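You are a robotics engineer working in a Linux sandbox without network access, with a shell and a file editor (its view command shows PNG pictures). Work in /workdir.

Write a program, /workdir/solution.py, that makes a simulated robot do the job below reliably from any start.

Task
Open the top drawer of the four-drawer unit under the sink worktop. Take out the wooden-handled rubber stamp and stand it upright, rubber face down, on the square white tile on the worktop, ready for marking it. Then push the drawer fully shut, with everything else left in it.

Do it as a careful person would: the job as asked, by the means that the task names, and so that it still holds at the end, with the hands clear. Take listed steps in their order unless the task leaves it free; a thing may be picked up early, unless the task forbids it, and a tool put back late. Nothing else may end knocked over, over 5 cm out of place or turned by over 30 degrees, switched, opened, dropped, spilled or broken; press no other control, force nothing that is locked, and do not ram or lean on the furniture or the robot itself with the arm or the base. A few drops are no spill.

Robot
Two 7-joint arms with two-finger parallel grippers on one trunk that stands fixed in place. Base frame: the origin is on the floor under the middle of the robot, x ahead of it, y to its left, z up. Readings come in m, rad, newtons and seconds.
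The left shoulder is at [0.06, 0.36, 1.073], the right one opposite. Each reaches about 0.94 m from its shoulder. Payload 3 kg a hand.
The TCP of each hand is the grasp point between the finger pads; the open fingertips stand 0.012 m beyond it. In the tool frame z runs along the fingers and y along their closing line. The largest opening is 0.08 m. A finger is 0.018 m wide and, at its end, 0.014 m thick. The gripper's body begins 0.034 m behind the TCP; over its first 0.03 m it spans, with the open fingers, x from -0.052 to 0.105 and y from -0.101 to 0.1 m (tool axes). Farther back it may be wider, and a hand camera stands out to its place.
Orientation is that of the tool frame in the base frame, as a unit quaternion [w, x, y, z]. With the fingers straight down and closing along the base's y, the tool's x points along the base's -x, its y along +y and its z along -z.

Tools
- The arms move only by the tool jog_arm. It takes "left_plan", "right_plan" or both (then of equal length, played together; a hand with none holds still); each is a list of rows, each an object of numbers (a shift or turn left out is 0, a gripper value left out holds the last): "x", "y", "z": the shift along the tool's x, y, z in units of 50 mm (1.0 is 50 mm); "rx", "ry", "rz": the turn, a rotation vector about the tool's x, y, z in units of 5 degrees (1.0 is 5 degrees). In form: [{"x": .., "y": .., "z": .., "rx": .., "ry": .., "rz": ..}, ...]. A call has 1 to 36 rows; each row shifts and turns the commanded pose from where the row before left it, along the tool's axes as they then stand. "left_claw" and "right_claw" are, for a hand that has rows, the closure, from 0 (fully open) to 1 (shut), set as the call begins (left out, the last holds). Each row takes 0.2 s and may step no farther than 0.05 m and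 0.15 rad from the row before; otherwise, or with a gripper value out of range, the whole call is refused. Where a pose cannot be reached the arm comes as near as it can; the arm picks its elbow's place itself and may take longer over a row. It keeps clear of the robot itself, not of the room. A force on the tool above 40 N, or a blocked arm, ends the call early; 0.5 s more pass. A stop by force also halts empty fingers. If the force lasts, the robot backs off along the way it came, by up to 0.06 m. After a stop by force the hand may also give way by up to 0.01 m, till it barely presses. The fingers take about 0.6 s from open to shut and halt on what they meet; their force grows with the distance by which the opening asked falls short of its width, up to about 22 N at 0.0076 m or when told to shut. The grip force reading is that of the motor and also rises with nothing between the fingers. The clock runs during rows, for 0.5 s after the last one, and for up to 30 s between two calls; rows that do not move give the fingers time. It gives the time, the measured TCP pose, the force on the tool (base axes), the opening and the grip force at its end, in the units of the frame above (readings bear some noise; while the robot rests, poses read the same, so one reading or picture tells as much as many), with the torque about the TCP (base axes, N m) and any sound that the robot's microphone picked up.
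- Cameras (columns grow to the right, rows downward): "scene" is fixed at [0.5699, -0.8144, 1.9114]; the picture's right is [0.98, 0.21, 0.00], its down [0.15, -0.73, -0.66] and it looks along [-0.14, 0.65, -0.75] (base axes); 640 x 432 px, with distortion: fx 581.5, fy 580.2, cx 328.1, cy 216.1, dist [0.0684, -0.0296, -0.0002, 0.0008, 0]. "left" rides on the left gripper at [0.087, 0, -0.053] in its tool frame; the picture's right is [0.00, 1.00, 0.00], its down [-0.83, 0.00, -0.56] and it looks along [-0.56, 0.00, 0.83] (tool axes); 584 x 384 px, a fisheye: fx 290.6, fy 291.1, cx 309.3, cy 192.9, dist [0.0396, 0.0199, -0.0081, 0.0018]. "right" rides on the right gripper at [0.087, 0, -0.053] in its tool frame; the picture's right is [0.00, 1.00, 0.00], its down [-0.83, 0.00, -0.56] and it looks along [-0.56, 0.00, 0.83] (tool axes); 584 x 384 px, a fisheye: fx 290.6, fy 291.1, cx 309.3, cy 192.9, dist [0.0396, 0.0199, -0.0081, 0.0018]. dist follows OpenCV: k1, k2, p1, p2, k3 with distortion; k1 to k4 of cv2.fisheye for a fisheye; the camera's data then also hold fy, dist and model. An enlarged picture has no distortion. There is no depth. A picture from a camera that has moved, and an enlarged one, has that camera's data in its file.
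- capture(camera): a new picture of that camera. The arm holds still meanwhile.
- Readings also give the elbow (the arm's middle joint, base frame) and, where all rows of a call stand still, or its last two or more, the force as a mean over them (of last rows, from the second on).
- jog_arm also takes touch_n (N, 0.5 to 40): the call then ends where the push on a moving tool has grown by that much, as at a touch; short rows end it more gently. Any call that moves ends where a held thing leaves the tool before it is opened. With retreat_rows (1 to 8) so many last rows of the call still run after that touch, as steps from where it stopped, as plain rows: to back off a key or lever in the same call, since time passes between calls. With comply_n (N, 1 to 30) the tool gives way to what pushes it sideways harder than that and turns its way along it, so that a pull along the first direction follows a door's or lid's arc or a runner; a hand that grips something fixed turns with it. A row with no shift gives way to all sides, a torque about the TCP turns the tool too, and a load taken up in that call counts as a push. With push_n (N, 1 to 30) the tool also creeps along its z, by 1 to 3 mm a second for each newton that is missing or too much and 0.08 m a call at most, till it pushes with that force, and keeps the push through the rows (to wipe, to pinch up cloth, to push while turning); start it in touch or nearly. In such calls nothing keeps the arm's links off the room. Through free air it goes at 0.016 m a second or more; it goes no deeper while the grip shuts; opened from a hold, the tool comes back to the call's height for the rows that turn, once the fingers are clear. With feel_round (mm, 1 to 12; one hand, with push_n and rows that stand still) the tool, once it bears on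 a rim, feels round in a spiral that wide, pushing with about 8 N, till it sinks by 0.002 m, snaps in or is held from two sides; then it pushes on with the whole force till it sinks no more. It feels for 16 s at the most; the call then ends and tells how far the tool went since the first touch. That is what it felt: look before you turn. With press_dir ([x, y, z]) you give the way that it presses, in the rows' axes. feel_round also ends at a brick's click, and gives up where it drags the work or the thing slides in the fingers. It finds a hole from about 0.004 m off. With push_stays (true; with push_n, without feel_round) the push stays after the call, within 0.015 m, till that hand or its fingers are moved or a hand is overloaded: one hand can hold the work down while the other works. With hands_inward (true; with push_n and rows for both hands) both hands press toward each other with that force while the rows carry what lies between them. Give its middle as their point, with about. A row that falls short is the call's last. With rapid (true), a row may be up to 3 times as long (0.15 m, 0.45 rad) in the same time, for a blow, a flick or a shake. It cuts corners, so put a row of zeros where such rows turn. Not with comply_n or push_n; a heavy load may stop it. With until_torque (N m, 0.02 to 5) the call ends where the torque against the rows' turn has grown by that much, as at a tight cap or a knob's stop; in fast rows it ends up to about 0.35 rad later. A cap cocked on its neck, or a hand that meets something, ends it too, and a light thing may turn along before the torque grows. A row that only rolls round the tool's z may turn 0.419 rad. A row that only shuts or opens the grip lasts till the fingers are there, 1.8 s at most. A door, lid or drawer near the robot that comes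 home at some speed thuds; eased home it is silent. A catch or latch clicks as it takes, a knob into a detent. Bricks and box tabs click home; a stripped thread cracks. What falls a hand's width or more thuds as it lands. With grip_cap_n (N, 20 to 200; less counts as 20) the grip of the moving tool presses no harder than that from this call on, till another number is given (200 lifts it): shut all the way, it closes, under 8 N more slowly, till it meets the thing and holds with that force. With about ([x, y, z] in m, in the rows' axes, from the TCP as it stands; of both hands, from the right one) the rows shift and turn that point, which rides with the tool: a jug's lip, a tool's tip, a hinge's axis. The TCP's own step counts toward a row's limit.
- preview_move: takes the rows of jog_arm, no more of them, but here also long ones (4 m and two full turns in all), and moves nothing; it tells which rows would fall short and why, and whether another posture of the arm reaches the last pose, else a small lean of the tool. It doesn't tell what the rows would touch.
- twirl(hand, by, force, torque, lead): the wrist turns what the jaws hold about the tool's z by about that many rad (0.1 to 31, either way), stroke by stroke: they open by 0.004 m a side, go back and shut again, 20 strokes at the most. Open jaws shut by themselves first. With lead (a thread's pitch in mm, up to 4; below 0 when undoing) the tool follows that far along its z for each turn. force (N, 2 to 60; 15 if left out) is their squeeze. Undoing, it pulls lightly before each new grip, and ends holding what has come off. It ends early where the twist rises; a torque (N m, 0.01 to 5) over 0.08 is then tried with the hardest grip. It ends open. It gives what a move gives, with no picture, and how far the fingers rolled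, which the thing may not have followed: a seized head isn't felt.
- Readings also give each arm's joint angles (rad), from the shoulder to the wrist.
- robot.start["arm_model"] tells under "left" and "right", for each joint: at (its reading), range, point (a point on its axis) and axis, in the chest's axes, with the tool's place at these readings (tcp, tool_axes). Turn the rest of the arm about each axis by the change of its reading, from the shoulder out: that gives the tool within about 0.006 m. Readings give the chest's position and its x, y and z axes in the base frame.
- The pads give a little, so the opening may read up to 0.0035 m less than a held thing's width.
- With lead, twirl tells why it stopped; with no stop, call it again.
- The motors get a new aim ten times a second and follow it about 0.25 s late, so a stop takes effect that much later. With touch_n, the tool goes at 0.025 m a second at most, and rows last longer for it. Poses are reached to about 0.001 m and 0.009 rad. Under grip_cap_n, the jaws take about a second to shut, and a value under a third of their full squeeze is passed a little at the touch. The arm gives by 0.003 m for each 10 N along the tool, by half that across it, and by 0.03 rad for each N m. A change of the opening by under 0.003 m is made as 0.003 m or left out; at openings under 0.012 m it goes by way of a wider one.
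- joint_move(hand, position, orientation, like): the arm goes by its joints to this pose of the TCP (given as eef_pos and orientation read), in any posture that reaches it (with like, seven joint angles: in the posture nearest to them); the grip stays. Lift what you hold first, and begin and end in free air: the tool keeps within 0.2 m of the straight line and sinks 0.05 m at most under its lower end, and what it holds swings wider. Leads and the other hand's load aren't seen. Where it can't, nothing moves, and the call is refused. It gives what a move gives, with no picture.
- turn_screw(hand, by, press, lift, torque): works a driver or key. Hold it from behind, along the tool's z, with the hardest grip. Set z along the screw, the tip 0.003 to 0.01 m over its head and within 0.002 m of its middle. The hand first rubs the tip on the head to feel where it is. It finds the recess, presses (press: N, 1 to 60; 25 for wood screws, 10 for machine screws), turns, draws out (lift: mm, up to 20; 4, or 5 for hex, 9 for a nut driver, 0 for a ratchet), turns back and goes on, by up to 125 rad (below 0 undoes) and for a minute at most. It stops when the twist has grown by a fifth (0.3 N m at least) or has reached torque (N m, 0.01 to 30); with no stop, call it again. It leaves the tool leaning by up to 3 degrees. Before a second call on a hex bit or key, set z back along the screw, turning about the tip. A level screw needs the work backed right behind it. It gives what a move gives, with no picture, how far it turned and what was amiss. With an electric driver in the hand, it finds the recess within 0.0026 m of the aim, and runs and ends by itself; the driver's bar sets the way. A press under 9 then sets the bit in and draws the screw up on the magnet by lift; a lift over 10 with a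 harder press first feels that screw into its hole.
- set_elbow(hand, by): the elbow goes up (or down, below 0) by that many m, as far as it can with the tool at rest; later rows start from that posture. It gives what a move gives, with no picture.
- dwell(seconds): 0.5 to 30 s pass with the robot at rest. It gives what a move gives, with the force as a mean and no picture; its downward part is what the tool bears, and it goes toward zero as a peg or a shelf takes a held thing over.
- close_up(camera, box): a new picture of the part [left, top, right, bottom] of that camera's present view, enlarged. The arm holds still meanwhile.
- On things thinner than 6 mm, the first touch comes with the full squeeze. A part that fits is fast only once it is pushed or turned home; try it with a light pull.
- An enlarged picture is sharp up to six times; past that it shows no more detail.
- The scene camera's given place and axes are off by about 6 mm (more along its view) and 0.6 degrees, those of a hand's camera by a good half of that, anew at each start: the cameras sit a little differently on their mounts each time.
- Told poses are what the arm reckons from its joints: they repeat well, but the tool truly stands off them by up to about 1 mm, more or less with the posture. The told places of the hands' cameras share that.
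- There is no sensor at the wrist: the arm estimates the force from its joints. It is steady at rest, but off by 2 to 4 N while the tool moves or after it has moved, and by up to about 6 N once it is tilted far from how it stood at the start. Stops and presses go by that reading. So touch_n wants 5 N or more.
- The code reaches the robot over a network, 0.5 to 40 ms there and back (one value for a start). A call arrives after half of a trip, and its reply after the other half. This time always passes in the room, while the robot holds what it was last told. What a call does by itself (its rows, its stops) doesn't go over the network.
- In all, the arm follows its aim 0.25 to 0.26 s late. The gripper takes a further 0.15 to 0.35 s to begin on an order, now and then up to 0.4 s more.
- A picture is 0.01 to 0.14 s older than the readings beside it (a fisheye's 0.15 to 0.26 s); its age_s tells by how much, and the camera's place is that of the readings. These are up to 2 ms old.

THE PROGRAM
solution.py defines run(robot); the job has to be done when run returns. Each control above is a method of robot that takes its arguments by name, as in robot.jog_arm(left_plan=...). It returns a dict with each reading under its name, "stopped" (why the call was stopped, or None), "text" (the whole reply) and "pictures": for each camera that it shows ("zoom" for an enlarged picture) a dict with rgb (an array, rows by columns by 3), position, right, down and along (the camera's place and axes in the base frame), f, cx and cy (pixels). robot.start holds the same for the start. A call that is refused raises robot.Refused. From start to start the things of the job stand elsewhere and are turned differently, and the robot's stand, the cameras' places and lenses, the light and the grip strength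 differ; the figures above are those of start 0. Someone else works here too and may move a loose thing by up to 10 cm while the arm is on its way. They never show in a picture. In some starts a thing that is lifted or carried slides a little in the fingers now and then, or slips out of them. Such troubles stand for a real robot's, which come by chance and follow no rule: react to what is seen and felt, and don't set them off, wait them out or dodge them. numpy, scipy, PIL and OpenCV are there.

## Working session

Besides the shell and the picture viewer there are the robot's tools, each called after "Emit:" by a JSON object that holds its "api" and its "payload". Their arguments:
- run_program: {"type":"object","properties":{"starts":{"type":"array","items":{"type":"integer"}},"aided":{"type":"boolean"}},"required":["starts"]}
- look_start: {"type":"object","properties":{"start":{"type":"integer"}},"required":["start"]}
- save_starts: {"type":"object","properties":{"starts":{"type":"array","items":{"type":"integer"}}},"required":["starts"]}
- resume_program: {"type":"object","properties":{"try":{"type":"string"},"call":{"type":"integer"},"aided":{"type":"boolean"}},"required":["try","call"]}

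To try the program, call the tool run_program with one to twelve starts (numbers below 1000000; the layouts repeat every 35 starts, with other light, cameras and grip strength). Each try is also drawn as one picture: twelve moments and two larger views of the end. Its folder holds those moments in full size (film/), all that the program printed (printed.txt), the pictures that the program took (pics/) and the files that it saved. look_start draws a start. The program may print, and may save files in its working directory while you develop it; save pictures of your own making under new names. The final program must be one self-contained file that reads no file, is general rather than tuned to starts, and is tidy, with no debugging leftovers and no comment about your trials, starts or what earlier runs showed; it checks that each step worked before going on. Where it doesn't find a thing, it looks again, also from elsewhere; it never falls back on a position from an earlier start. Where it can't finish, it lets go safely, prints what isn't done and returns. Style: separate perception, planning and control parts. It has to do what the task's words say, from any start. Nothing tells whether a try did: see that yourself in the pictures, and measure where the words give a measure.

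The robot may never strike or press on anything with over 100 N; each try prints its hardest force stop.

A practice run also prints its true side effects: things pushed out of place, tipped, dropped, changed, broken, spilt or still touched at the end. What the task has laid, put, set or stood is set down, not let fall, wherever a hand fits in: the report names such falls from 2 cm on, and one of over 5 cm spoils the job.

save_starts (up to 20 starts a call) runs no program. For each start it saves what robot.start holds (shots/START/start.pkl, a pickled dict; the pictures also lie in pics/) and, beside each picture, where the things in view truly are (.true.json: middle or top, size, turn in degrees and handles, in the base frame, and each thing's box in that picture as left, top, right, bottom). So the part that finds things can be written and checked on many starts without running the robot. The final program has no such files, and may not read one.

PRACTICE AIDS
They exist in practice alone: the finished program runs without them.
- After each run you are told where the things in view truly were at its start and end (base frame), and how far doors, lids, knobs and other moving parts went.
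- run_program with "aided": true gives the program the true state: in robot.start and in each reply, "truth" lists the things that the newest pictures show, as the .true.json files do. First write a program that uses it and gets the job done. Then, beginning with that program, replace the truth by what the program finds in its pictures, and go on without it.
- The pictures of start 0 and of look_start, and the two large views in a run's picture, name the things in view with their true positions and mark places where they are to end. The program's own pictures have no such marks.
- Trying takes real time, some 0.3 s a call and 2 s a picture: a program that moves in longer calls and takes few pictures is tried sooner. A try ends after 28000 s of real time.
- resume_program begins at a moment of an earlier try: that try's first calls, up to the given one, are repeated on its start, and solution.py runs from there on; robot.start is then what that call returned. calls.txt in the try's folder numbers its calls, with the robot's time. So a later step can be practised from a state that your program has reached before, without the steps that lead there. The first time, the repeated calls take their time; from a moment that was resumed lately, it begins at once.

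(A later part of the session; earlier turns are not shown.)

```bash
cd /workdir/dev && cat src/c1*.py src/c2*.py
```

```text
# ======================================================================================
# Planning
# ======================================================================================

class Arm:
    """Kinematics of one arm, for many postures (rows of seven angles) at once."""

    REST = np.array([0.15, -0.3, 0.1, 2.1, 0.0, 1.3, 0.25])     # elbow up, fingers down
    BALL_RADII = np.array([0.075, 0.075, 0.085, 0.07, 0.07, 0.065, 0.05, 0.05, 0.048, 0.048, 0.048])
    PEDESTAL_RADII = np.array([0.08, 0.08, 0.08, 0.095, 0.11])

    def __init__(self, start, hand):
        model = start["arm_model"][hand]
        chest = Pose(np.array(start["chest position"], float), np.array(start["chest axes"], float).T)
        self.at = np.array(model["at"], float)
        self.low, self.high = np.array(model["range"], float).T
        self.pivots = chest.out(model["point"])
        axes = np.array(model["axis"], float) @ chest.R.T
        self.axes = axes / np.linalg.norm(axes, axis=1, keepdims=True)
        u, _, vt = np.linalg.svd(np.array(model["tool_axes"], float).T)
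        self.tool = chest.times(Pose(np.array(model["tcp"], float), u @ vt))
        self.shoulder = self.pivots[1]

    def forward(self, q):
        """TCP positions, tool axes, and each joint's pivot and axis."""
        turn, shift = np.tile(np.eye(3), (len(q), 1, 1)), np.zeros((len(q), 3))
        pivots, axes = [], []
        for joint in range(7):
            pivots.append(turn @ self.pivots[joint] + shift)
            axes.append(turn @ self.axes[joint])
            turn = turn @ rotation(np.outer(q[:, joint] - self.at[joint], self.axes[joint]))
            shift = pivots[-1] - turn @ self.pivots[joint]
        return turn @ self.tool.p + shift, turn @ self.tool.R, np.stack(pivots, 1), np.stack(axes, 1)

    def solve(self, poses, q, rounds=12, ease=0.0):
        """Postures near q for these poses, and which of them arrive.

        With ease, the spare freedom is used to get the joints away from their ends.
        """
        p, R = np.array([pose.p for pose in poses]), np.array([pose.R for pose in poses])
        q = np.array(np.broadcast_to(q, (len(p), 7)), float)
        middle, half = (self.low + self.high) / 2, (self.high - self.low) / 2
        for done in range(rounds + 1):
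            tcp, tool, pivots, axes = self.forward(q)
            error = np.hstack([p - tcp, 0.3 * rotation_vector(R @ tool.transpose(0, 2, 1))])
            if done == rounds:
                break
            columns = np.concatenate([np.cross(axes, tcp[:, None] - pivots), 0.3 * axes], 2)
            jacobian = columns.transpose(0, 2, 1)
            inverse = columns @ np.linalg.inv(jacobian @ columns + 2e-4 * np.eye(6))
            step = (inverse @ error[..., None])[..., 0]
            if ease and done < rounds - 8:
                wish = -ease * ((q - middle) / half) ** 5 / half
                wish[:, 2] -= 0.1 * q[:, 2]
                step += wish - (inverse @ jacobian @ wish[..., None])[..., 0]
            step *= np.minimum(1, 0.4 / np.maximum(np.abs(step).max(1, keepdims=True), 1e-9))
            q = np.clip(q + step, self.low, self.high)
        return q, np.linalg.norm(error, axis=1) < 0.001

    def settle(self, poses, seeds=()):
        """The freest elbow-up posture found for each pose, and its freedom (below 0: none)."""
        best, most = np.tile(self.REST, (len(poses), 1)), np.full(len(poses), -1.0)
        rolled = [self.REST + roll * np.eye(7)[6] for roll in (1.0, -2.4)]
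        for seed in (*seeds, *rolled):
            q, arrived = self.solve(poses, seed, rounds=40, ease=1.0)
            freedom = np.where(arrived & (np.abs(q[:, 2]) < 1.3), self.freedom(q), -1.0)
            better = freedom > most + 0.02
            best[better], most[better] = q[better], freedom[better]
        return best, most

    def freedom(self, q):
        """Angle left to the nearest joint end, or to the elbow's full stretch."""
        return np.minimum(np.minimum(q - self.low, self.high - q).min(1), q[:, 3] - 0.47)

    def balls(self, q):
        """Centres of balls (of BALL_RADII) that cover the links, from shoulder to flange."""
        tcp, tool, pivots, axes = self.forward(q)
        shoulder, upper, elbow, wrist = (pivots[:, joint] for joint in (1, 2, 3, 4))
        forearm = axes[:, 4] * np.sign(np.sum(axes[:, 4] * (elbow - wrist), 1, keepdims=True))
        return np.stack([(shoulder + upper) / 2, 0.15 * shoulder + 0.85 * upper, elbow,
                         wrist + 0.26 * forearm, wrist + 0.14 * forearm, wrist,
                         wrist + 0.06 * axes[:, 5], wrist - 0.06 * axes[:, 5],
                         *(tcp - back * tool[:, :, 2] for back in (0.245, 0.19, 0.14))], 1)

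    def pedestal(self, q):
        """Centres of balls (of PEDESTAL_RADII) that cover the arm's shoulder and foot."""
        barrel = 0.06 * self.forward(q)[3][:, 1]
        column = (np.broadcast_to(-depth * UP, barrel.shape) for depth in (0.09, 0.18, 0.27))
        return self.shoulder + np.stack([barrel, -barrel, *column], 1)


class Room:
    """The counter with its drawer, its clutter and the stamp where that stands free, as obstacles."""

    UNSURVEYED = (((0.0, WORKTOP_END, 0.9), (0.63, 1.6, 1.02)), ((0.35, WORKTOP_END, 0.9), (0.63, 1.6, 1.15)))

    def __init__(self, counter, opening=0.0, clutter=None, stamp=None):
        self.counter, self.opening, self.clutter, self.stamp = counter, opening, clutter, stamp

    def opened(self, opening):
        return Room(self.counter, opening, self.clutter, self.stamp)

    def distance(self, points, reaching=None):
        """Distance from points of the base frame to the nearest obstacle, but for the one reached for."""
        local = self.counter.into(points).astype(np.float32)
        drawer = (*DRAWER_BODY, DRAWER_BOTTOM, *([] if reaching == "handle" else [DRAWER_HANDLE]))
        boxes = (*FITTINGS, *(slid_out(box, self.opening) for box in drawer), *(() if self.clutter else self.UNSURVEYED))
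        distances = [box_distance(local, box) for box in boxes]
        if self.clutter:
            distances.append(self.clutter.distance(local))
        if self.stamp is not None and reaching != "stamp":
            distances += [box_distance(self.stamp.into(points), box) for box in STAMP_BOXES]
        return np.min(distances, 0)

    def screens(self):
        """The (frame, box) pairs that can hide what lies in the drawer."""
        return [(self.counter, box) for box in (WORKTOP, *(slid_out(box, self.opening) for box in DRAWER_BODY))]

    def level_under(self, point, tile):
        """The height of the tile, worktop or drawer floor under a point; or None."""
        x, y, z = self.counter.into(point)
        if z > WORKTOP_Z - 0.02 and x > 0 and WORKTOP_END < y < SINK_RIM + 0.05:
            return TILE_Z if np.abs(tile.into(point)[:2]).max() < TILE_SIDE / 2 else WORKTOP_Z
        if DRAWER_FRONT < x + self.opening < DRAWER_BOTTOM[1][0] and abs(y) < DRAWER_HALF + 0.005:
            return DRAWER_FLOOR
        return None

    def support_at(self, view, pixel, tile):
        """The height of what bears a low thing seen at that pixel; or None."""
        for height in (WORKTOP_Z, DRAWER_FLOOR):
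            level = self.level_under(view.at_height(pixel, height + 0.015), tile)
            if level is not None and abs(level - height) < 0.02:
                return level
        return None


# A tool pose with the posture to hold it in.
Target = namedtuple("Target", "pose q")
# A way to hold the handle: which finger is on top, the hand's yaw, its place along the
# bar, and its pitch once the drawer is well out.
Hold = namedtuple("Hold", "hand side yaw along pitch")
# A way to slide the drawer from one opening to another.
Stroke = namedtuple("Stroke", "cost hold first last entry")
# A way to grip the stamp: its kind, the tool's pose, the fingers' opening beforehand, and
# the stamp in the tool's frame afterwards.
Grip = namedtuple("Grip", "cost style pose gap held")
# A grip with an arm that can make it, and the way in.
Pick = namedtuple("Pick", "cost hand grip entry")

READY_GAP = 0.038       # the fingers' opening round the handle or the knob
ROLL_OPENING = 0.09     # from here outward the hand on the handle may be pitched
CARRY_Z = 0.97          # the lowest that the stamp's face is carried
HOVER = 0.07            # over a grip or a set-down, for a last look


# Where a fallen stamp can be pinched: a point, the stamp's axis to close along, the width there.
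PINCHES = (*(((x, y, 0.0105), 2, 0.021) for x in (0.023, -0.023) for y in (0.009, 0.0, -0.009)),
           *(((0.0, y, 0.012), 0, 0.06) for y in (0.009, 0.0, -0.009)),
           *(((x, 0.0, 0.012), 1, 0.03) for x in (0.02, -0.02)),
           *((KNOB_MIDDLE, axis, 2 * KNOB_RADIUS) for axis in (0, 1)))
STAMP_SKIN = np.vstack([box_surface(STAMP_BOXES[0], 0.005), lathed(STAMP_NECK), lathed(STAMP_KNOB)])


def over(grip, height):
    """The pose from which the open fingers slide down to a grip, on either side of the stamp."""
    closing = grip.R[:, 1]
    way = UP - closing[2] * closing
    return grip.shifted(min(height, HOVER) * way / way[2] + max(height - HOVER, 0.0) * UP)


def knob_grips(stamp):
    """Grips all round the knob, in which the stamp can be stood up.

    A style is the lean, the cant and how far the TCP stays short of the knob's middle.
    """
    slight = itertools.product((0.0, 0.15, -0.15, 0.3, -0.3, 0.45, -0.45),
                               (0.0, 0.15, -0.15, 0.3, -0.3, 0.42, -0.42), (0.002,))
    strong = itertools.product((-0.6, -0.8, -1.0, -1.2), (0.0,), (0.002, 0.005))
    for lean, cant, short in (*slight, *strong):
        cost = 0.4 * abs(lean) + max(lean - 0.2, 0) + 1.5 * abs(cant) + 50 * short
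        tilted = fingers_down(0.0, lean, cant)
        for spin in np.radians(10) * np.arange(36):
            relative = level_pose(*KNOB_MIDDLE, spin).times(Pose(-short * tilted[:, 2], tilted))
            pose = stamp.times(relative)
            if abs(pose.R[2, 1]) < 0.45 and pose.R[2, 2] < -0.3:
                yield Grip(cost, (lean, cant, short), pose, READY_GAP, relative.inverse())


def pinch_grips(stamp):
    """Grips that only serve to fetch a fallen stamp. Made askew, they turn it square to the pads."""
    askew = (0.0, 0.22, -0.22, 0.44, -0.44)
    for (point, axis, width), side in itertools.product(PINCHES, (1, -1)):
        closing, gap = side * stamp.R[:, axis], np.clip(width + 0.018, READY_GAP, MAX_GAP)
        if abs(closing[2]) > 0.6:
            continue
        for twist, cant, lean in itertools.product(askew, askew, (0.0, 0.3, -0.3, 0.6, -0.6)):
            axes = fingers_down(heading(closing) - np.pi / 2 + twist, lean, np.arcsin(closing[2]) + cant)
            pose = Pose(stamp.out(point) - 0.004 * axes[:, 2], axes)
            skin = np.vstack([over(pose, height).into(stamp.out(STAMP_SKIN)) for height in (0.0, 0.02)])
            if min(box_distance(skin, box).min() for box in (PALM, *finger_boxes(gap))) > 0.002:
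                held = pose.inverse().times(stamp.turned(turn_between(closing, axes[:, 1]), point))
                yield Grip(abs(twist) + 1.2 * abs(cant) + 0.3 * abs(lean), (axis, twist, cant, lean), pose, gap, held)


def footing(stamp, upright):
    """The frame, in the stamp's own, of the side to set it down on: its face, or its lowest side."""
    if upright or stamp.R[2, 2] > 0.7:
        return level_pose(0, 0, 0, 0)
    axis = np.abs(stamp.R[2, :2]).argmax()
    upward = np.sign(stamp.R[2, axis]) * np.eye(3)[axis]
    return Pose(KNOB_MIDDLE / 2 - STAMP_BLOCK[1][axis] * upward, rotation(turn_between(UP, upward)))


class Candidates:
    """Paths of one arm, followed pose by pose side by side. Each keeps its worst margins."""

    def __init__(self, planner, hand, q, alive):
        self.planner, self.hand, self.q = planner, hand, np.array(q)
        self.alive = np.array(alive)
        self.freedom, self.hand_room, self.arm_room = np.full((3, len(self.q)), np.inf)

    def step(self, poses, reaching, room=None, gap=READY_GAP, held=None):
        live = np.flatnonzero(self.alive)
        if len(live) == 0:
            return
        planner, arm, poses = self.planner, self.planner.arms[self.hand], [poses[i] for i in live]
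        q, arrived = arm.solve(poses, self.q[live], rounds=16, ease=0.5)
        self.q[live] = q
        for worst, margin in ((self.freedom, np.where(arrived, arm.freedom(q), -1.0)),
                              (self.hand_room, planner.hand_clearance(poses, gap, reaching, room, held)),
                              (self.arm_room, planner.arm_clearance(self.hand, poses, q, room))):
            worst[live] = np.minimum(worst[live], margin)
        self.alive &= (self.freedom > 0.1) & (self.hand_room > 0.004) & (self.arm_room > 0.015)

    def costs(self, wanted_room):
        risk = (2 * np.maximum(0.5 - self.freedom, 0) + 2 * np.maximum(1 - self.hand_room / wanted_room, 0) ** 2
                + 20 * np.maximum(0.06 - self.arm_room, 0))
        return np.where(self.alive, risk, np.inf)


class Planner:
    """Chooses tool poses, postures and paths. It reads the robot's state and moves nothing.

    One arm works at a time, with the other one parked.
    """

    def __init__(self, start, state):
        self.arms = {hand: Arm(start, hand) for hand in HANDS}
        self.state = state
        self.room = None
        self.shunned = []       # tool poses of grips that have failed
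        self.body = np.vstack([box_surface(PALM, 0.006, True), *(box_surface(box, 0.025) for box in HAND_BODY)])
        self.parked = {hand: self.home(hand, 0.8) for hand in HANDS}

    # ---- clearances ----

    def hand_clearance(self, poses, gap, reaching=None, room=None, held=None):
        """Clearance from the room of the hand, and of the stamp if it is held."""
        parts = [self.body, *(box_surface(box, 0.01, True) for box in finger_boxes(gap))]
        if held is not None:
            parts += [held.out(box_surface(box, 0.02)) for box in STAMP_BOXES]
        local = np.vstack(parts)
        return (room or self.room).distance(np.array([pose.out(local) for pose in poses]), reaching).min(1)

    def arm_clearance(self, hand, poses, q, room=None, beside=None):
        """Clearance of the links from the room, and of links and hand from the robot itself."""
        arm, other, radii = self.arms[hand], self.arms[other_hand(hand)], Arm.BALL_RADII
        beside = beside or self.parked[other_hand(hand)]
        balls = arm.balls(q)
        corners = np.vstack([box_corners(box) for box in (*HAND_BODY, *finger_boxes(MAX_GAP))])
        points = np.concatenate([balls, [pose.out(corners) for pose in poses]], 1)
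        sizes = np.r_[radii, np.zeros(len(corners))]
        least = np.min([(box_distance(points, box) - sizes).min(1) for box in ROBOT_BODY], 0)
        theirs = np.vstack([other.balls(beside.q[None])[0], other.pedestal(beside.q[None])[0],
                            beside.pose.out([[0.0, 0.0, -0.06]])])
        gaps = np.linalg.norm(points[:, :, None] - theirs, axis=3) - np.r_[radii, Arm.PEDESTAL_RADII, 0.12]
        least = np.minimum(least, (gaps.min(2) - sizes).min(1))
        gaps = np.linalg.norm(points[:, 5:, None] - arm.pedestal(q)[:, None], axis=3) - Arm.PEDESTAL_RADII
        least = np.minimum(least, (gaps.min(2) - sizes[5:]).min(1))
        room = room or self.room
        return np.minimum(least, (room.distance(balls) - radii).min(1)) if room else least

    def clearance(self, hand, poses, q, gap=MAX_GAP, beside=None):
        least = self.arm_clearance(hand, poses, q, beside=beside)
        return np.minimum(least, self.hand_clearance(poses, gap)) if self.room else least

    # ---- moves through free air ----

    def here(self, hand):
        return Target(self.state.tool(hand), self.state.joints(hand))

    def home(self, hand, outward=0.0, lean=0.0):
        """A pose high in front of the arm's own shoulder, swung outward by that angle."""
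        shoulder = self.arms[hand].shoulder
        yaw = outward * np.sign(shoulder[1])
        pose = Pose(shoulder + about_z(yaw) @ [0.33, 0.0, 0.22], fingers_down(yaw, lean))
        return Target(pose, self.arms[hand].settle([pose])[0][0])

    def sweep_clearance(self, hand, first, last):
        """Least clearance while the joints go evenly from one posture to another."""
        q = np.linspace(first, last, 16)[1:]
        tcp, tool, _, _ = self.arms[hand].forward(q)
        return self.clearance(hand, list(map(Pose, tcp, tool)), q, self.state.gap(hand),
                              self.here(other_hand(hand))).min()

    def routes(self, hand, goal):
        """Lists of targets that take the arm by its joints to the goal, clear of everything."""
        here = self.here(hand)
        ends = self.clearance(hand, [here.pose, goal.pose], np.array([here.q, goal.q]), self.state.gap(hand),
                              self.here(other_hand(hand)))
        needed = min(0.03, max(ends.min() - 0.003, 0.005))

        def above(target):
            pose = target.pose.shifted([-0.03, 0.0, 0.12])
            q, arrived = self.arms[hand].solve([pose], target.q, rounds=20)
            return Target(pose, q[0]) if arrived[0] else None

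        leave, arrive, home = above(here), above(goal), self.home(hand)
        for stops in ([], [leave], [arrive], [leave, arrive], [home], [leave, home], [home, arrive],
                      [leave, home, arrive]):
            chain = [here, *stops, goal]
            if all(stop is not None for stop in stops) and all(
                    self.sweep_clearance(hand, a.q, b.q) > needed for a, b in zip(chain, chain[1:])):
                yield [stop for a, b in zip(chain, chain[1:]) for stop in self.short_swings(hand, a, b)]

    def short_swings(self, hand, first, last):
        """Targets along the joints' even way, so close together that the tool goes nearly straight."""
        count = int(np.ceil(max(np.abs(last.q - first.q)[:6].max() / 1.1, 1.0)))
        q = np.linspace(first.q, last.q, count + 1)
        tcp, tool, _, _ = self.arms[hand].forward(q)
        return [*map(Target, map(Pose, tcp[1:-1], tool[1:-1]), q[1:-1]), last]

    def looks(self, hand, point, distance, azimuth, zenith, roll=0.0):
        """Targets that aim the hand's camera at a point, the nearest to the wished view first.

        The camera looks along the azimuth and leans by zenith from straight down.
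        """
        wishes, poses = [], []
        for farther, aside, flatter, rolled in itertools.product(
                (0.0, 0.06, 0.13, 0.22), (0.0, 0.3, -0.3, 0.6, -0.6), (0.0, 0.2, -0.2, 0.4, 0.6), (0.0, 0.35, -0.35)):
            axes = (about_z(azimuth + aside) @ rotation([0.0, -zenith - flatter, 0.0])
                    @ np.array([[0.0, 1.0, 0.0], [1.0, 0.0, 0.0], [0.0, 0.0, -1.0]]) @ about_z(roll + rolled))
            camera = Pose(point - (distance + farther) * axes[:, 2], axes)
            poses.append(camera.times(self.state.camera_on_tool[hand].inverse()))
            wishes.append(5 * farther + abs(aside) + 1.5 * abs(flatter) + 1.2 * abs(rolled))
        q, freedom = self.arms[hand].settle(poses)
        cost = np.array(wishes) + 2 * np.maximum(0.35 - freedom, 0)
        for i in np.argsort(cost):
            if freedom[i] > 0.15 and self.clearance(hand, [poses[i]], q[[i]])[0] > 0.04:
                yield Target(poses[i], q[i])

    def bearing(self, hand, point):
        """The azimuth of a point as seen from the arm's shoulder."""
        return heading(point - self.arms[hand].shoulder)

    def nearer_first(self, point):
        return sorted(HANDS, key=lambda hand: np.linalg.norm(point - self.arms[hand].shoulder))

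    # ---- the drawer ----

    def handle_pose(self, hold, opening, pitched):
        """The tool pose that holds the handle with the drawer open by so much.

        The worktop's edge allows only a level hand on the shut drawer. Farther out the hand
        may be pitched about the bar, which keeps it off the robot's own platform.
        """
        level = np.array([[0.0, 0.0, 1.0], [hold.side, 0.0, 0.0], [0.0, hold.side, 0.0]])
        axes = rotation([0.0, max(hold.pitch * pitched, 0.08), 0.0]) @ about_z(hold.yaw) @ level
        grip = np.array([-opening, hold.along, BAR_Z])
        return self.room.counter.times(Pose(grip - PAD_AHEAD * axes[:, 2], axes))

    def handle_approach(self, hold, opening):
        """The poses from free air down to the handle."""
        grip = self.handle_pose(hold, opening, opening > ROLL_OPENING)
        back = grip.shifted(-np.interp(opening, (0.0, 0.1), (0.065, 0.035)) * grip.R[:, 2])
        above = back.shifted(np.interp(opening, (0.0, 0.15), (0.2, 0.11)) * UP)
        return [above, above.toward(back, 0.5), back, grip]

    @staticmethod
    def legs(first, last):
        """A stroke's straight parts: (from, to, whether the hand is pitched)."""
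        if (first > ROLL_OPENING) == (last > ROLL_OPENING):
            return [(first, last, first > ROLL_OPENING)]
        return [(first, ROLL_OPENING, first > ROLL_OPENING), (ROLL_OPENING, last, last > ROLL_OPENING)]

    def stroke_poses(self, hold, first, last):
        """(opening, pose) all the way from the entry, through the slide, back to free air."""
        return [*((first, pose) for pose in self.handle_approach(hold, first)[:-1]),
                *((opening, self.handle_pose(hold, opening, pitched))
                  for begin, end, pitched in self.legs(first, last) for opening in np.linspace(begin, end, 4)),
                *((last, pose) for pose in self.handle_approach(hold, last)[-2::-1])]

    def widest_opening(self):
        """How far the drawer can come out without nearing the robot's platform."""
        corners = np.vstack([box_corners(DRAWER_PANEL), box_corners(DRAWER_HANDLE)])
        spare = self.room.counter.out(corners)[:, 0].min() - ROBOT_BODY[0][1][0] - 0.04
        return min(spare / self.room.counter.R[0, 0], 0.42)

    def strokes(self, lasts):
        """The ways to slide the drawer to one of these openings, the best first. The first is wished."""
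        found, first = [], self.room.opening
        seeds = [[1.0, 0.7, -0.1, 2.0, -2.0, 1.2, roll] for roll in (1.3, -1.7)]
        for hand, last in itertools.product(HANDS, lasts):
            if last > self.widest_opening():
                continue
            holds = [Hold(hand, *choice) for choice in itertools.product(
                (1, -1), (0.0, 0.22, -0.22, 0.44, -0.44), (0.0, 0.045, -0.045), (0.0, 0.5, 0.8))]
            stages = list(zip(*(self.stroke_poses(hold, first, last) for hold in holds)))
            q, freedom = self.arms[hand].settle([pose for _, pose in stages[3]], seeds)
            for stage in stages[2::-1]:
                q, _ = self.arms[hand].solve([pose for _, pose in stage], q)
            paths = Candidates(self, hand, q, freedom > 0)
            for stage in stages:
                paths.step([pose for _, pose in stage], "handle", self.room.opened(stage[0][0]))
            for i, (hold, risk) in enumerate(zip(holds, paths.costs(0.016))):
                cost = risk + 0.4 * abs(hold.yaw) + 2 * abs(hold.along) + 0.2 * hold.pitch + 30 * abs(last - lasts[0])
                found.append(Stroke(cost, hold, first, last, Target(stages[0][i][1], q[i])))
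        return best_first(found)

    # ---- the stamp ----

    def picks(self, hand, grips):
        """The ways this hand can come down to one of the grips, the best first."""
        found = []
        for gap in {grip.gap for grip in grips}:
            alike = [grip for grip in grips if grip.gap == gap]
            clear = self.hand_clearance([grip.pose for grip in alike], gap, "stamp") > 0.004
            alike = list(itertools.compress(alike, clear))
            if not alike:
                continue
            q, freedom = self.arms[hand].settle([grip.pose for grip in alike])
            paths = Candidates(self, hand, q, freedom > 0)
            rise = max(CARRY_Z + KNOB_MIDDLE[2] - alike[0].pose.p[2], 0.1)
            for height in (0.0, 0.015, 0.035, HOVER, (HOVER + rise) / 2, rise):
                entries = [over(grip.pose, height) for grip in alike]
                paths.step(entries, "stamp", gap=gap)
            found += [Pick(risk + grip.cost + 2 * self.failures_near(grip.pose), hand, grip, Target(entry, posture))
                      for risk, grip, entry, posture in zip(paths.costs(0.02), alike, entries, paths.q)]
        return best_first(found)

    def failures_near(self, pose):
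        return sum(np.linalg.norm(pose.p - other.p) < 0.012 and abs(pose.R[:, 1] @ other.R[:, 1]) > 0.95
                   for other in self.shunned)

    def carries(self, hand, begin, held, goal, upright, gap):
        """Paths that take the held stamp from a target to hover level over a point, the best first.

        A stamp that is only laid down should have its knob toward the robot.
        """
        foot = held.times(footing(begin.pose.times(held), upright))
        righted = rotation(turn_between(begin.pose.R @ foot.R[:, 2], UP)) @ begin.pose.R
        routes, wishes = [], []
        for turn, height in itertools.product(np.radians(15) * np.arange(-14, 15), (0.0, 0.04, 0.09)):
            axes = about_z(turn) @ righted
            end = Pose(goal - axes @ foot.p, axes)
            level = max(end.p[2] + CARRY_Z - goal[2], CARRY_Z + KNOB_MIDDLE[2]) + height
            first, last = np.r_[begin.pose.p[:2], level], np.r_[end.p[:2], level]
            routes.append([Pose(first, begin.pose.R).toward(Pose(first, righted), 0.5),
                           *(Pose(first + share * (last - first), about_z(share * turn) @ righted)
                             for share in np.linspace(0, 1, 8)),
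                           end.shifted(HOVER * UP), end.shifted(0.03 * UP), end])
            wishes.append(0.1 * abs(turn) + 4 * height + 0.5 * (axes @ held.R)[0, 2])
        paths = Candidates(self, hand, np.tile(begin.q, (len(routes), 1)),
                           self.hand_clearance([route[-1] for route in routes], gap, "stamp") > 0.004)
        for number, stage in enumerate(zip(*routes)):
            paths.step(stage, "stamp", gap=gap, held=held if number < len(routes[0]) - 2 else None)
        return best_first([(risk + wish, route[:-2]) for risk, wish, route in zip(paths.costs(0.03), wishes, routes)])

    def lookout(self, hand, held, point):
        """A pose near the present one where the held stamp hides little round a point; or None."""
        here = self.here(hand)
        raised = here.pose.shifted(0.04 * UP)
        eye, ray = raised.out(self.state.camera_on_tool[hand].p), raised.R @ [-0.3, 0.0, 1.0]
        pose = raised.shifted(point - eye - ray * (point[2] - eye[2]) / min(ray[2], -0.5))
        path = Candidates(self, hand, [here.q], [True])
        for share in (0.5, 1.0):
            path.step([here.pose.toward(pose, share)], "stamp", held=held)
        return pose if path.alive[0] else None

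    def transfers(self, stamp, goal, upright):
        """The picks after which the arm can stand or lay the stamp at a point, the best first."""
        grips, found = list(knob_grips(stamp) if upright else pinch_grips(stamp)), []
        for hand in HANDS:
            if upright:
                at_goal = self.picks(hand, list(knob_grips(level_pose(*goal, 0.0))))
                extra = {pick.grip.style: pick.cost for pick in reversed(at_goal)}
            else:
                extra = {grip.style: 0.0 for grip in grips}
            found += [(pick.cost + extra[pick.grip.style], pick)
                      for pick in self.picks(hand, [grip for grip in grips if grip.style in extra])]
        return (pick for _, pick in best_first(found)[:24]
                if self.carries(pick.hand, pick.entry, pick.grip.held, goal, upright, pick.grip.gap))

    def resting_places(self, tile):
        """Free points of the worktop to stand the stamp on between two grips, the roomiest first."""
        xs, ys = np.meshgrid(np.arange(0.08, 0.2, 0.02), np.arange(WORKTOP_END + 0.08, SINK_RIM - 0.08, 0.02))
        local = np.stack([xs.ravel(), ys.ravel(), np.full(xs.size, WORKTOP_Z)], 1)
        points = self.room.counter.out(local)
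        room = np.minimum(self.room.clutter.distance(local + 0.03 * UP), np.linalg.norm(points - tile.p, axis=1) - 0.07)
        chosen = []
        for i in np.argsort(0.3 * local[:, 0] + 0.1 * np.abs(local[:, 1]) - np.minimum(room, 0.13)):
            if room[i] > 0.045 and all(np.linalg.norm(points[i] - point) > 0.07 for point in chosen):
                chosen.append(points[i])
        return chosen


def best_first(options):
    """The options whose cost, their first item, is finite; the cheapest first."""
    return sorted((option for option in options if np.isfinite(option[0])), key=lambda option: option[0])
```

```bash
cd /workdir/dev && cat src/d1*.py src/d2*.py
```

```text
# ======================================================================================
# Control
# ======================================================================================

class Driver:
    """The robot's calls, and its latest readings."""

    def __init__(self, robot):
        self.robot = robot
        self.readings = dict(robot.start)
        self.mounts = {hand: np.zeros(6) for hand in HANDS}
        self.camera_on_tool = {
            hand: self.tool(hand).inverse().times(self.view(hand, robot.start["pictures"][hand]).told)
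            for hand in HANDS}

    def call(self, name, **arguments):
        try:
            reply = getattr(self.robot, name)(**arguments)
        except self.robot.Refused as refusal:
            raise Failure(f"{name} was refused: {refusal}") from None
        self.readings.update(reply)
        return reply

    # ---- readings ----

    def tool(self, hand):
        turn = Rotation.from_quat(np.roll(self.readings[f"{hand}_orientation"], -1))
        return Pose(np.array(self.readings[f"{hand}_eef_pos"], float), turn.as_matrix())

    def joints(self, hand):
        return np.array(self.readings[f"{hand}_joint angles"], float)

    def gap(self, hand):
        return self.readings[f"{hand}_finger_gap"]

    def force(self, hand):
        return np.array(self.readings[f"{hand}_force"], float)

    # ---- pictures ----

    def view(self, hand, picture):
        return View(picture, self.tool(hand), self.gap(hand), self.mounts[hand])

    def shoot(self, hand, name, **arguments):
        self.call("dwell", seconds=0.5)     # a picture is older than its readings
        picture, = self.call(name, camera=hand, **arguments)["pictures"].values()
        return self.view(hand, picture)

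    def capture(self, hand):
        return self.shoot(hand, "capture")

    def close_up(self, hand, points):
        """An enlarged picture that takes in these points, as far as the camera sees them."""
        lens = self.view(hand, self.robot.start["pictures"][hand])
        lens.told = self.tool(hand).times(self.camera_on_tool[hand])
        pixels = np.clip(lens.project(points), 0, lens.size)
        half = np.clip(np.ptp(pixels, axis=0).max() / 2 + 6, 45, lens.size.min() / 2)
        middle = np.clip((pixels.min(0) + pixels.max(0)) / 2, half, lens.size - half)
        box = [int(value) for value in (*(middle - half), *(middle + half))]
        return self.shoot(hand, "close_up", box=box)

    # ---- motion ----

    def rows(self, hand, path, speed):
        """Rows of jog_arm that lead through the poses of a path at about that speed."""
        rows, last = [], self.tool(hand)
        for goal in path:
            begin = last
            length, angle = begin.apart(goal)
            count = max(1, int(np.ceil(max(length / (0.2 * speed), angle / 0.11))))
            for share in np.arange(1, count + 1) / count:
                pose = begin.toward(goal, share)
                step = last.inverse().times(pose)
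                numbers = np.r_[step.p / 0.05, np.degrees(rotation_vector(step.R)) / 5]
                rows.append(dict(zip(("x", "y", "z", "rx", "ry", "rz"), map(float, numbers))))
                last = pose
        return rows

    def in_reach(self, hand, path):
        reply = self.call("preview_move", **{f"{hand}_plan": self.rows(hand, path, 0.25)[:36]})
        return "fall short" not in reply["text"]

    def jog(self, hand, path, speed=0.15, **options):
        """Lead the tool through the poses of a path. Tells why it stopped early, or None."""
        rows = self.rows(hand, path, speed)
        for first in range(0, len(rows), 36):
            stopped = self.call("jog_arm", **{f"{hand}_plan": rows[first:first + 36]}, **options)["stopped"]
            if stopped:
                return stopped
        return None

    def check_arrival(self, hand, pose, within):
        length, angle = self.tool(hand).apart(pose)
        if length > within or angle > 0.06:
            raise Failure(f"the {hand} hand ended {1000 * length:.0f} mm and {angle:.2f} rad off its goal")

    def move(self, hand, path, speed=0.15):
        """Like jog, through free air: the tool has to arrive, and a small miss is made good."""
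        stopped = self.jog(hand, path, speed)
        if not stopped and 0.002 < self.tool(hand).apart(path[-1])[0] < 0.015:
            stopped = self.jog(hand, path[-1:], 0.04)
        if stopped:
            raise Failure(f"the {hand} hand was stopped: {stopped}")
        self.check_arrival(hand, path[-1], 0.005)

    def swing(self, hand, target):
        """Go to a target by the joints. Tells whether the robot took the order."""
        quaternion = np.roll(Rotation.from_matrix(target.pose.R).as_quat(), 1)
        try:
            reply = self.call("joint_move", hand=hand, position=target.pose.p.tolist(),
                              orientation=quaternion.tolist(), like=target.q.tolist())
        except Failure:
            return False
        if reply["stopped"]:
            raise Failure(f"the {hand} hand was stopped: {reply['stopped']}")
        self.check_arrival(hand, target.pose, 0.01)
        return True

    def set_gap(self, hand, gap, **options):
        """Open or shut the fingers and wait for them. Tells the gap that they reach."""
        order = {f"{hand}_plan": [{}] * 3, f"{hand}_claw": float(np.clip(1 - gap / MAX_GAP, 0, 1)), **options}
        if self.call("jog_arm", **order)["stopped"]:
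            self.call("jog_arm", **order)       # a stop halts the fingers too
        return self.gap(hand)


class Job:
    """The steps of the job. Each looks, acts and checks, and raises Failure with the hands free."""

    OPENINGS = (0.3, 0.27, 0.24)
    # Stations of the camera: distance, azimuth off the middle one, zenith, roll.
    SURVEY = ((0.4, -0.7, 0.5, 0.6), (0.42, 0.0, 0.65, 0.0), (0.4, 0.7, 0.5, -0.6))
    ALL_ROUND = ((0.28, 1.3, 0.45, -1.0), (0.28, -1.3, 0.45, 1.0), (0.26, 0.0, 0.4, 0.0), (0.26, 0.5, 0.1, 0.0))

    def __init__(self, robot):
        self.driver = Driver(robot)
        self.planner = Planner(robot.start, self.driver)
        self.overviews = [self.driver.view(hand, robot.start["pictures"][hand]) for hand in HANDS]
        self.setbacks = 0           # failed attempts at the present step
        self.handle_seen = False
        self.tile = None
        self.stamp = None           # where it was last seen or left
        self.grip = None            # how it is held, while it is

    @property
    def room(self):
        return self.planner.room

    def attempt(self, step, tries):
        """Do a step, anew after each failure. Tells whether it worked."""
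        for self.setbacks in range(tries):
            try:
                step()
                return True
            except Failure as failure:
                print(f"Setback: {failure}.")
        return False

    def options(self, ranked):
        """The best few of some ranked options; after repeated setbacks, others come first."""
        ranked = iter(ranked)
        put_off = list(itertools.islice(ranked, 3 * (max(self.setbacks - 1, 0) % 3)))
        return itertools.chain(itertools.islice(ranked, 12), put_off)

    # ---- moves through free air ----

    def park(self, hand):
        if self.driver.tool(hand).apart(self.planner.parked[hand].pose)[0] > 0.02:
            if not self.travel(hand, self.planner.parked[hand]):
                raise Failure(f"the {hand} arm finds no way back")

    def travel(self, hand, target, tries=3):
        """Take an arm to a target, if there is a clear way. Tells whether it went."""
        for route in itertools.islice(self.planner.routes(hand, target), 3):
            for number, stop in enumerate(route):
                if not self.driver.swing(hand, stop):
                    break
            else:
                return True
            if number > 0:
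                return tries > 1 and self.travel(hand, target, tries - 1)
        return False

    def go(self, hand, target):
        self.park(other_hand(hand))
        return self.travel(hand, target)

    def aim(self, hand, point, *wish):
        """Bring a hand's camera to look at a point. Tells whether it got there."""
        return any(self.go(hand, target) for target in itertools.islice(self.planner.looks(hand, point, *wish), 6))

    def views_of(self, middle, size, stations):
        """Enlarged pictures of a level patch of the counter frame, from one station after another."""
        counter, half = self.room.counter, np.r_[size, 0.0] / 2
        point, corners = counter.out(middle), counter.out(middle + box_corners((-half, half)))
        for hand in self.planner.nearer_first(point):
            for distance, aside, zenith, roll in stations:
                if self.aim(hand, point, distance, heading(counter.R[:, 0]) + aside, zenith, roll):
                    if self.driver.gap(hand) < MAX_GAP - 0.005:
                        self.driver.set_gap(hand, MAX_GAP)
                    yield self.driver.close_up(hand, corners)

    @staticmethod
    def fan(distance, zenith, asides=(0.0, 0.5, -0.5)):
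        return [(distance, aside, zenith, 0.0) for aside in asides]

    # ---- the counter ----

    def survey(self):
        """Find the counter, the tile and whatever else stands on the worktop."""
        driver, planner = self.driver, self.planner
        for hand in HANDS:
            self.travel(hand, planner.home(hand, (-0.3, 0.1, 0.4)[self.setbacks % 3], 0.2 + 0.1 * self.setbacks))
            self.overviews.append(driver.capture(hand))
        counter = find_counter(self.overviews)
        if counter is None:
            raise Failure("the worktop's corner is not in sight")
        planner.room = Room(counter)
        middle = counter.out([0.15, -0.03, WORKTOP_Z])
        corners = counter.out(box_corners(((-0.03, -0.26, WORKTOP_Z), (0.44, 0.25, WORKTOP_Z))))
        views = []
        for hand in HANDS:
            azimuth = (planner.bearing(hand, middle) + heading(counter.R[:, 0])) / 2 + 0.15 * self.setbacks
            for distance, aside, zenith, roll in self.SURVEY:
                if self.aim(hand, middle, distance, azimuth + aside, zenith, roll):
                    views.append(driver.close_up(hand, corners))
        counter = refine_counter(views, counter) if len(views) >= 3 else None
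        if counter is None:
            raise Failure("the worktop's edges are not clear in the pictures")
        self.tile = find_tile(views, counter)
        if self.tile is None:
            raise Failure("the tile is not in sight")
        planner.room = Room(counter, 0.0, Clutter(views, counter, self.tile))

    # ---- the drawer ----

    def measure_opening(self):
        """See how far the drawer is out. The first sight of the shut one sets the counter's depth."""
        room = self.room
        abouts = sorted(np.arange(0.0, 0.45, 0.09), key=lambda about: abs(about - room.opening))
        stations = self.fan(0.36, 0.35 if room.opening < 0.1 else 0.1)
        for view in self.views_of([-room.opening, 0.0, BAR_Z], (0.12, 0.36), stations):
            for about in (room.opening, *abouts):
                reading = find_opening(view, room.counter, about)
                if reading is not None:
                    if not self.handle_seen and abs(reading) < 0.01:
                        room.counter, reading = room.counter.shifted(-reading * room.counter.R[:, 0]), 0.0
                    room.opening, self.handle_seen = max(reading, 0.0), True
                    return
        raise Failure("the drawer's handle is not in sight")

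    def open_drawer(self):
        self.measure_opening()
        if self.room.opening < min(self.OPENINGS) - 0.02:
            self.slide_drawer(self.OPENINGS)
            self.measure_opening()
        if self.room.opening < min(self.OPENINGS) - 0.02:
            raise Failure("the drawer did not come out far enough")

    def shut_drawer(self):
        self.measure_opening()
        self.slide_drawer((0.0,))
        self.measure_opening()
        if self.room.opening > 0.0025:
            raise Failure(f"the drawer is still {1000 * self.room.opening:.0f} mm out")

    def slide_drawer(self, lasts):
        """Take the handle and slide the drawer to one of these openings."""
        for stroke in self.options(self.planner.strokes(lasts)):
            hold = stroke.hold
            path = [pose for _, pose in self.planner.stroke_poses(hold, stroke.first, stroke.last)]
            if self.go(hold.hand, stroke.entry) and self.driver.in_reach(hold.hand, path[1:]):
                break
        else:
            raise Failure("no arm can slide the drawer")
        self.driver.set_gap(hold.hand, READY_GAP)
        self.driver.move(hold.hand, path[1:3])
        try:
            for _, end, pitched in self.planner.legs(stroke.first, stroke.last):
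                self.take_handle(hold, pitched)
                self.slide_leg(hold, end, pitched)
        finally:
            self.driver.set_gap(hold.hand, READY_GAP)
            back, *rest = self.planner.handle_approach(hold, self.room.opening)[-2::-1]
            self.driver.move(hold.hand, [back], 0.06)
            self.driver.move(hold.hand, rest)

    def take_handle(self, hold, pitched):
        driver, grip = self.driver, self.planner.handle_pose(hold, self.room.opening, pitched)
        if driver.gap(hold.hand) < 0.02:
            if driver.tool(hold.hand).apart(grip)[1] < 0.05:
                return
            driver.set_gap(hold.hand, READY_GAP)
        driver.move(hold.hand, [grip], 0.05)
        if abs(driver.set_gap(hold.hand, 0.0, comply_n=5) - 2 * BAR_RADIUS) > 0.005:
            raise Failure("the fingers missed the handle")

    def slide_leg(self, hold, end, pitched):
        """Slide the held drawer straight to an opening. Home, it is eased in and pressed."""
        driver, planner, hand = self.driver, self.planner, hold.hand

        def slide(opening, speed, **options):
            stopped = driver.jog(hand, [planner.handle_pose(hold, opening, pitched)], speed, **options)
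            pads = driver.tool(hand).out([0.0, 0.0, PAD_AHEAD])
            self.room.opening = max(-self.room.counter.into(pads)[0], 0.0)
            return stopped

        if end > 0 or self.room.opening > 0.04:
            stopped = slide(max(end, 0.03), 0.06)
            if stopped or driver.gap(hand) < BAR_RADIUS or abs(self.room.opening - max(end, 0.03)) > 0.015:
                raise Failure(f"the drawer did not follow the hand ({stopped or 'it slipped or fell short'})")
        if end == 0:
            slide(-0.005, 0.015, touch_n=12 if self.setbacks == 0 else 30)

    # ---- finding the tile and the stamp ----

    def see_tile(self, views):
        """Look for the tile in these views, past the stamp. Tells whether it was found."""
        tile = find_tile(views, self.room.counter, self.tile, [(self.stamp, box) for box in STAMP_BOXES])
        if tile is not None:
            self.tile = tile
        return tile is not None

    def locate_tile(self, views):
        """Find the tile again: in these views, or else with new ones of the whole worktop."""
        more = self.views_of([*np.mean(TILE_PLACES, 0)[:2], WORKTOP_Z], (0.5, 0.5), self.SURVEY)
        while not self.see_tile(views):
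            views = [*views, next(more, None)]
            if views[-1] is None:
                raise Failure("the tile is not in sight")

    def search_views(self):
        """Views of the places where the stamp may be, the likeliest first."""
        opening, places = self.room.opening, [([0.2, 0.0, WORKTOP_Z], (0.45, 0.5), self.SURVEY)]
        if opening > 0.1:
            middle = [(DRAWER_FRONT - opening) / 2, 0.0, DRAWER_FLOOR + 0.015]
            places.insert(0, (middle, (opening - 0.05, 0.33), [*self.fan(0.36, 0.1, [0.35]), *self.SURVEY]))
        if self.stamp is not None:
            x, y, z = self.room.counter.into(self.stamp.p)
            if x > 0 and z > WORKTOP_Z - 0.02:
                places.insert(0, ([x, y, WORKTOP_Z], (0.28, 0.28), self.fan(0.36, 0.5)))
        sources = [self.views_of(*place) for place in places]
        for count in (1, 3):
            for source in sources:
                yield from itertools.islice(source, count)

    def locate_stamp(self):
        """Find the stamp, and measure its pose from several sides. Tells these views, or None."""
        room, dismissed = self.room, []
        for first in self.search_views():
            for sighting in spot_stamp(first, lambda pixel: room.support_at(first, pixel, self.tile), room.screens()):
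                place = room.counter.into(sighting.stamp.out(BLOCK_MIDDLE))
                if sum(np.linalg.norm(place - other) < 0.03 for other in dismissed) > (sighting.agreement > 0.7):
                    continue
                views = [first]
                for view in itertools.islice(self.views_of(place, (0.17, 0.17), self.ALL_ROUND), 3):
                    views.append(view)
                    stamp = measure_stamp(views, sighting, room.screens())
                    if stamp is not None:
                        self.stamp = room.stamp = stamp
                        return views
                dismissed.append(place)
        return None

    # ---- moving the stamp ----

    def stand_stamp(self):
        """Move the stamp till it is seen to stand on the tile."""
        for _ in range(6):
            views = self.locate_stamp()
            if views is None:
                self.widen_drawer()
                continue
            if self.stamp.p[2] > WORKTOP_Z - 0.02:
                self.locate_tile(views)
                if stands_on(self.stamp, self.tile):
                    return
            if not self.move_stamp():
                self.widen_drawer()
        raise Failure("the stamp does not stand on the tile yet")

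    def widen_drawer(self):
        wider = [self.room.opening + more for more in (0.1, 0.07, 0.04)]
        if self.room.opening < 0.1 or wider[-1] > self.planner.widest_opening():
            raise Failure("the stamp is out of sight or out of reach")
        self.slide_drawer(wider)
        self.measure_opening()

    def move_stamp(self):
        """Take the stamp to the tile, or to a place for a better grip. Tells whether an arm could.

        One that has fallen in the drawer, where the hand has little room, is first laid on the worktop.
        """
        stamp, planner = self.stamp, self.planner
        places = [place for place in planner.resting_places(self.tile) if np.linalg.norm(place - stamp.p) > 0.04][:3]
        errands = [(place, False) for place in places if stamp.R[2, 2] < 0.9]
        if stamp.R[2, 2] > 0.7 or stamp.p[2] > WORKTOP_Z - 0.02:
            errands = [(place, True) for place in (None, *places)] + errands
        for place, upright in errands:
            for pick in planner.transfers(stamp, self.tile.p if place is None else place, upright):
                hand, down = pick.hand, [over(pick.grip.pose, HOVER), pick.grip.pose]
                if self.go(hand, pick.entry) and self.driver.in_reach(hand, down):
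                    try:
                        self.take_stamp(pick)
                        self.deliver(hand, place, upright)
                    finally:
                        self.set_down(hand)
                        self.let_go(hand, pick.grip.gap)
                    return True
        return False

    def holds_stamp(self, hand):
        """Whether the stamp is still in the fingers. Its pose is brought up to date."""
        if self.grip is not None:
            self.stamp, self.room.stamp = self.driver.tool(hand).times(self.grip.held), None
            if not 0.012 < self.driver.gap(hand) < self.grip.gap - 0.004:
                self.grip = None
        return self.grip is not None

    def check_grip(self, hand):
        if not self.holds_stamp(hand):
            raise Failure("the stamp is not in the fingers")

    def take_stamp(self, pick):
        """Look once more, grip the stamp and lift it."""
        driver, hand, pose = self.driver, pick.hand, pick.grip.pose
        self.planner.shunned.append(pose)       # till it has worked
        driver.move(hand, [over(pose, HOVER)])
        view = driver.close_up(hand, self.stamp.out(box_corners(STAMP_BOXES[1], 0.035)))
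        stamp = check_stamp(view, self.stamp, self.room.screens())
        if stamp is None:
            raise Failure("the stamp is not seen where it was")
        pose, self.stamp = Pose(stamp.out(self.stamp.into(pose.p)), pose.R), stamp
        driver.set_gap(hand, pick.grip.gap)
        driver.move(hand, [over(pose, 0.035)], 0.08)
        driver.jog(hand, [pose], 0.02, touch_n=7)
        driver.check_arrival(hand, pose, 0.004)
        driver.set_gap(hand, 0.0)
        self.grip = pick.grip
        self.check_grip(hand)
        self.planner.shunned.pop()
        self.lead(hand, [over(pose, 0.025), over(pose, HOVER), pick.entry.pose], 0.08)

    def lead(self, hand, path, speed):
        """Move the hand with the stamp, which has to stay in it."""
        stopped = self.driver.jog(hand, path, speed)
        self.check_grip(hand)
        if stopped:
            raise Failure(f"the {hand} hand was stopped: {stopped}")
        self.driver.check_arrival(hand, path[-1], 0.008)

    def carry(self, hand, goal, upright):
        """Bring the held stamp to hover over a point. Tells whether the arm could."""
        here = self.planner.here(hand)
        for _, path in self.planner.carries(hand, here, self.grip.held, goal, upright, self.grip.gap)[:6]:
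            if self.driver.in_reach(hand, [*path, path[-1].shifted(-HOVER * UP)]):
                self.lead(hand, path, 0.12)
                return True
        return False

    def look_at_grip(self, hand, *also):
        """See how the stamp sits in the fingers. Tells the view, which takes in other points too."""
        around = self.stamp.out(box_corners(STAMP_BOXES[1], 0.03))
        view = self.driver.close_up(hand, np.vstack([around, *also]))
        self.check_grip(hand)
        self.stamp = check_held(view, self.stamp)
        self.grip = self.grip._replace(held=view.tool.inverse().times(self.stamp))
        return view

    def follow_tile(self, hand):
        """From over the tile's last place, see where it is now; if need be from a step aside."""
        around = self.tile.out(box_corners(((-0.15, -0.15, 0.0), (0.15, 0.15, 0.0))))
        if not self.see_tile([self.look_at_grip(hand, around)]):
            hover, aside = self.driver.tool(hand), self.planner.lookout(hand, self.grip.held, self.tile.p)
            if aside is not None and self.driver.in_reach(hand, [aside]):
                self.lead(hand, [aside], 0.1)
                self.see_tile([self.look_at_grip(hand, around)])
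                self.lead(hand, [hover], 0.1)

    def deliver(self, hand, place, upright):
        """Bring the held stamp over a place of the worktop, or with none over the tile."""
        self.look_at_grip(hand)
        for _ in range(4):
            goal, foot = self.tile.p if place is None else place, self.stamp.times(footing(self.stamp, upright))
            if np.linalg.norm(foot.p - goal - HOVER * UP) < 0.01 and foot.R[2, 2] > np.cos(0.12):
                return
            if not self.carry(hand, goal, upright):
                any(self.carry(hand, other, False) for other in self.planner.resting_places(self.tile))
                return
            if place is None:
                self.follow_tile(hand)
            else:
                self.look_at_grip(hand)

    def set_down(self, hand):
        """If the stamp is held, lower it till it bears on what lies under it."""
        touches = 0
        for _ in range(5):
            if not self.holds_stamp(hand) or touches == 2:
                return
            tool, level = self.driver.tool(hand), self.room.level_under(self.stamp.p, self.tile) or DRAWER_FLOOR
            above = self.stamp.out(STAMP_SKIN)[:, 2].min() - level
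            if above < (0.004 if touches else -0.01):
                return
            down, speed = (above - 0.02, 0.025) if above > 0.03 else (above + 0.012, 0.006)
            stopped = self.driver.jog(hand, [tool.shifted(-down * UP)], speed, touch_n=6)
            stuck = tool.apart(self.driver.tool(hand))[0] < 0.003
            touches = (touches * stuck + 1) if stopped else 0

    def let_go(self, hand, gap):
        """Open the fingers and rise clear."""
        if self.holds_stamp(hand):
            self.room.stamp, self.grip = self.stamp, None
        self.driver.set_gap(hand, max(gap, self.driver.gap(hand)))
        tool = self.driver.tool(hand)
        rise = TILE_Z + KNOB_MIDDLE[2] + HOVER - tool.p[2]
        if rise > 0.03:
            self.driver.move(hand, [over(tool, 0.03)], 0.04)
            self.driver.move(hand, [over(tool, height) for height in (min(rise, HOVER), rise)])

    def rest(self):
        for hand in HANDS:
            self.park(hand)


def run(robot):
    job = Job(robot)
    steps = (("find the counter and the tile", job.survey, 3),
             ("open the drawer", job.open_drawer, 4),
             ("stand the stamp on the tile", job.stand_stamp, 8),
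             ("shut the drawer", job.shut_drawer, 4),
             ("see that the stamp still stands on the tile", job.stand_stamp, 4))
    for number, (_, step, tries) in enumerate(steps):
        if not job.attempt(step, tries):
            print("Not done: " + "; ".join(name for name, _, _ in steps[number:]) + ".")
            break
    else:
        print("The stamp stands on the tile and the drawer is shut.")
    job.attempt(job.rest, 2)
```

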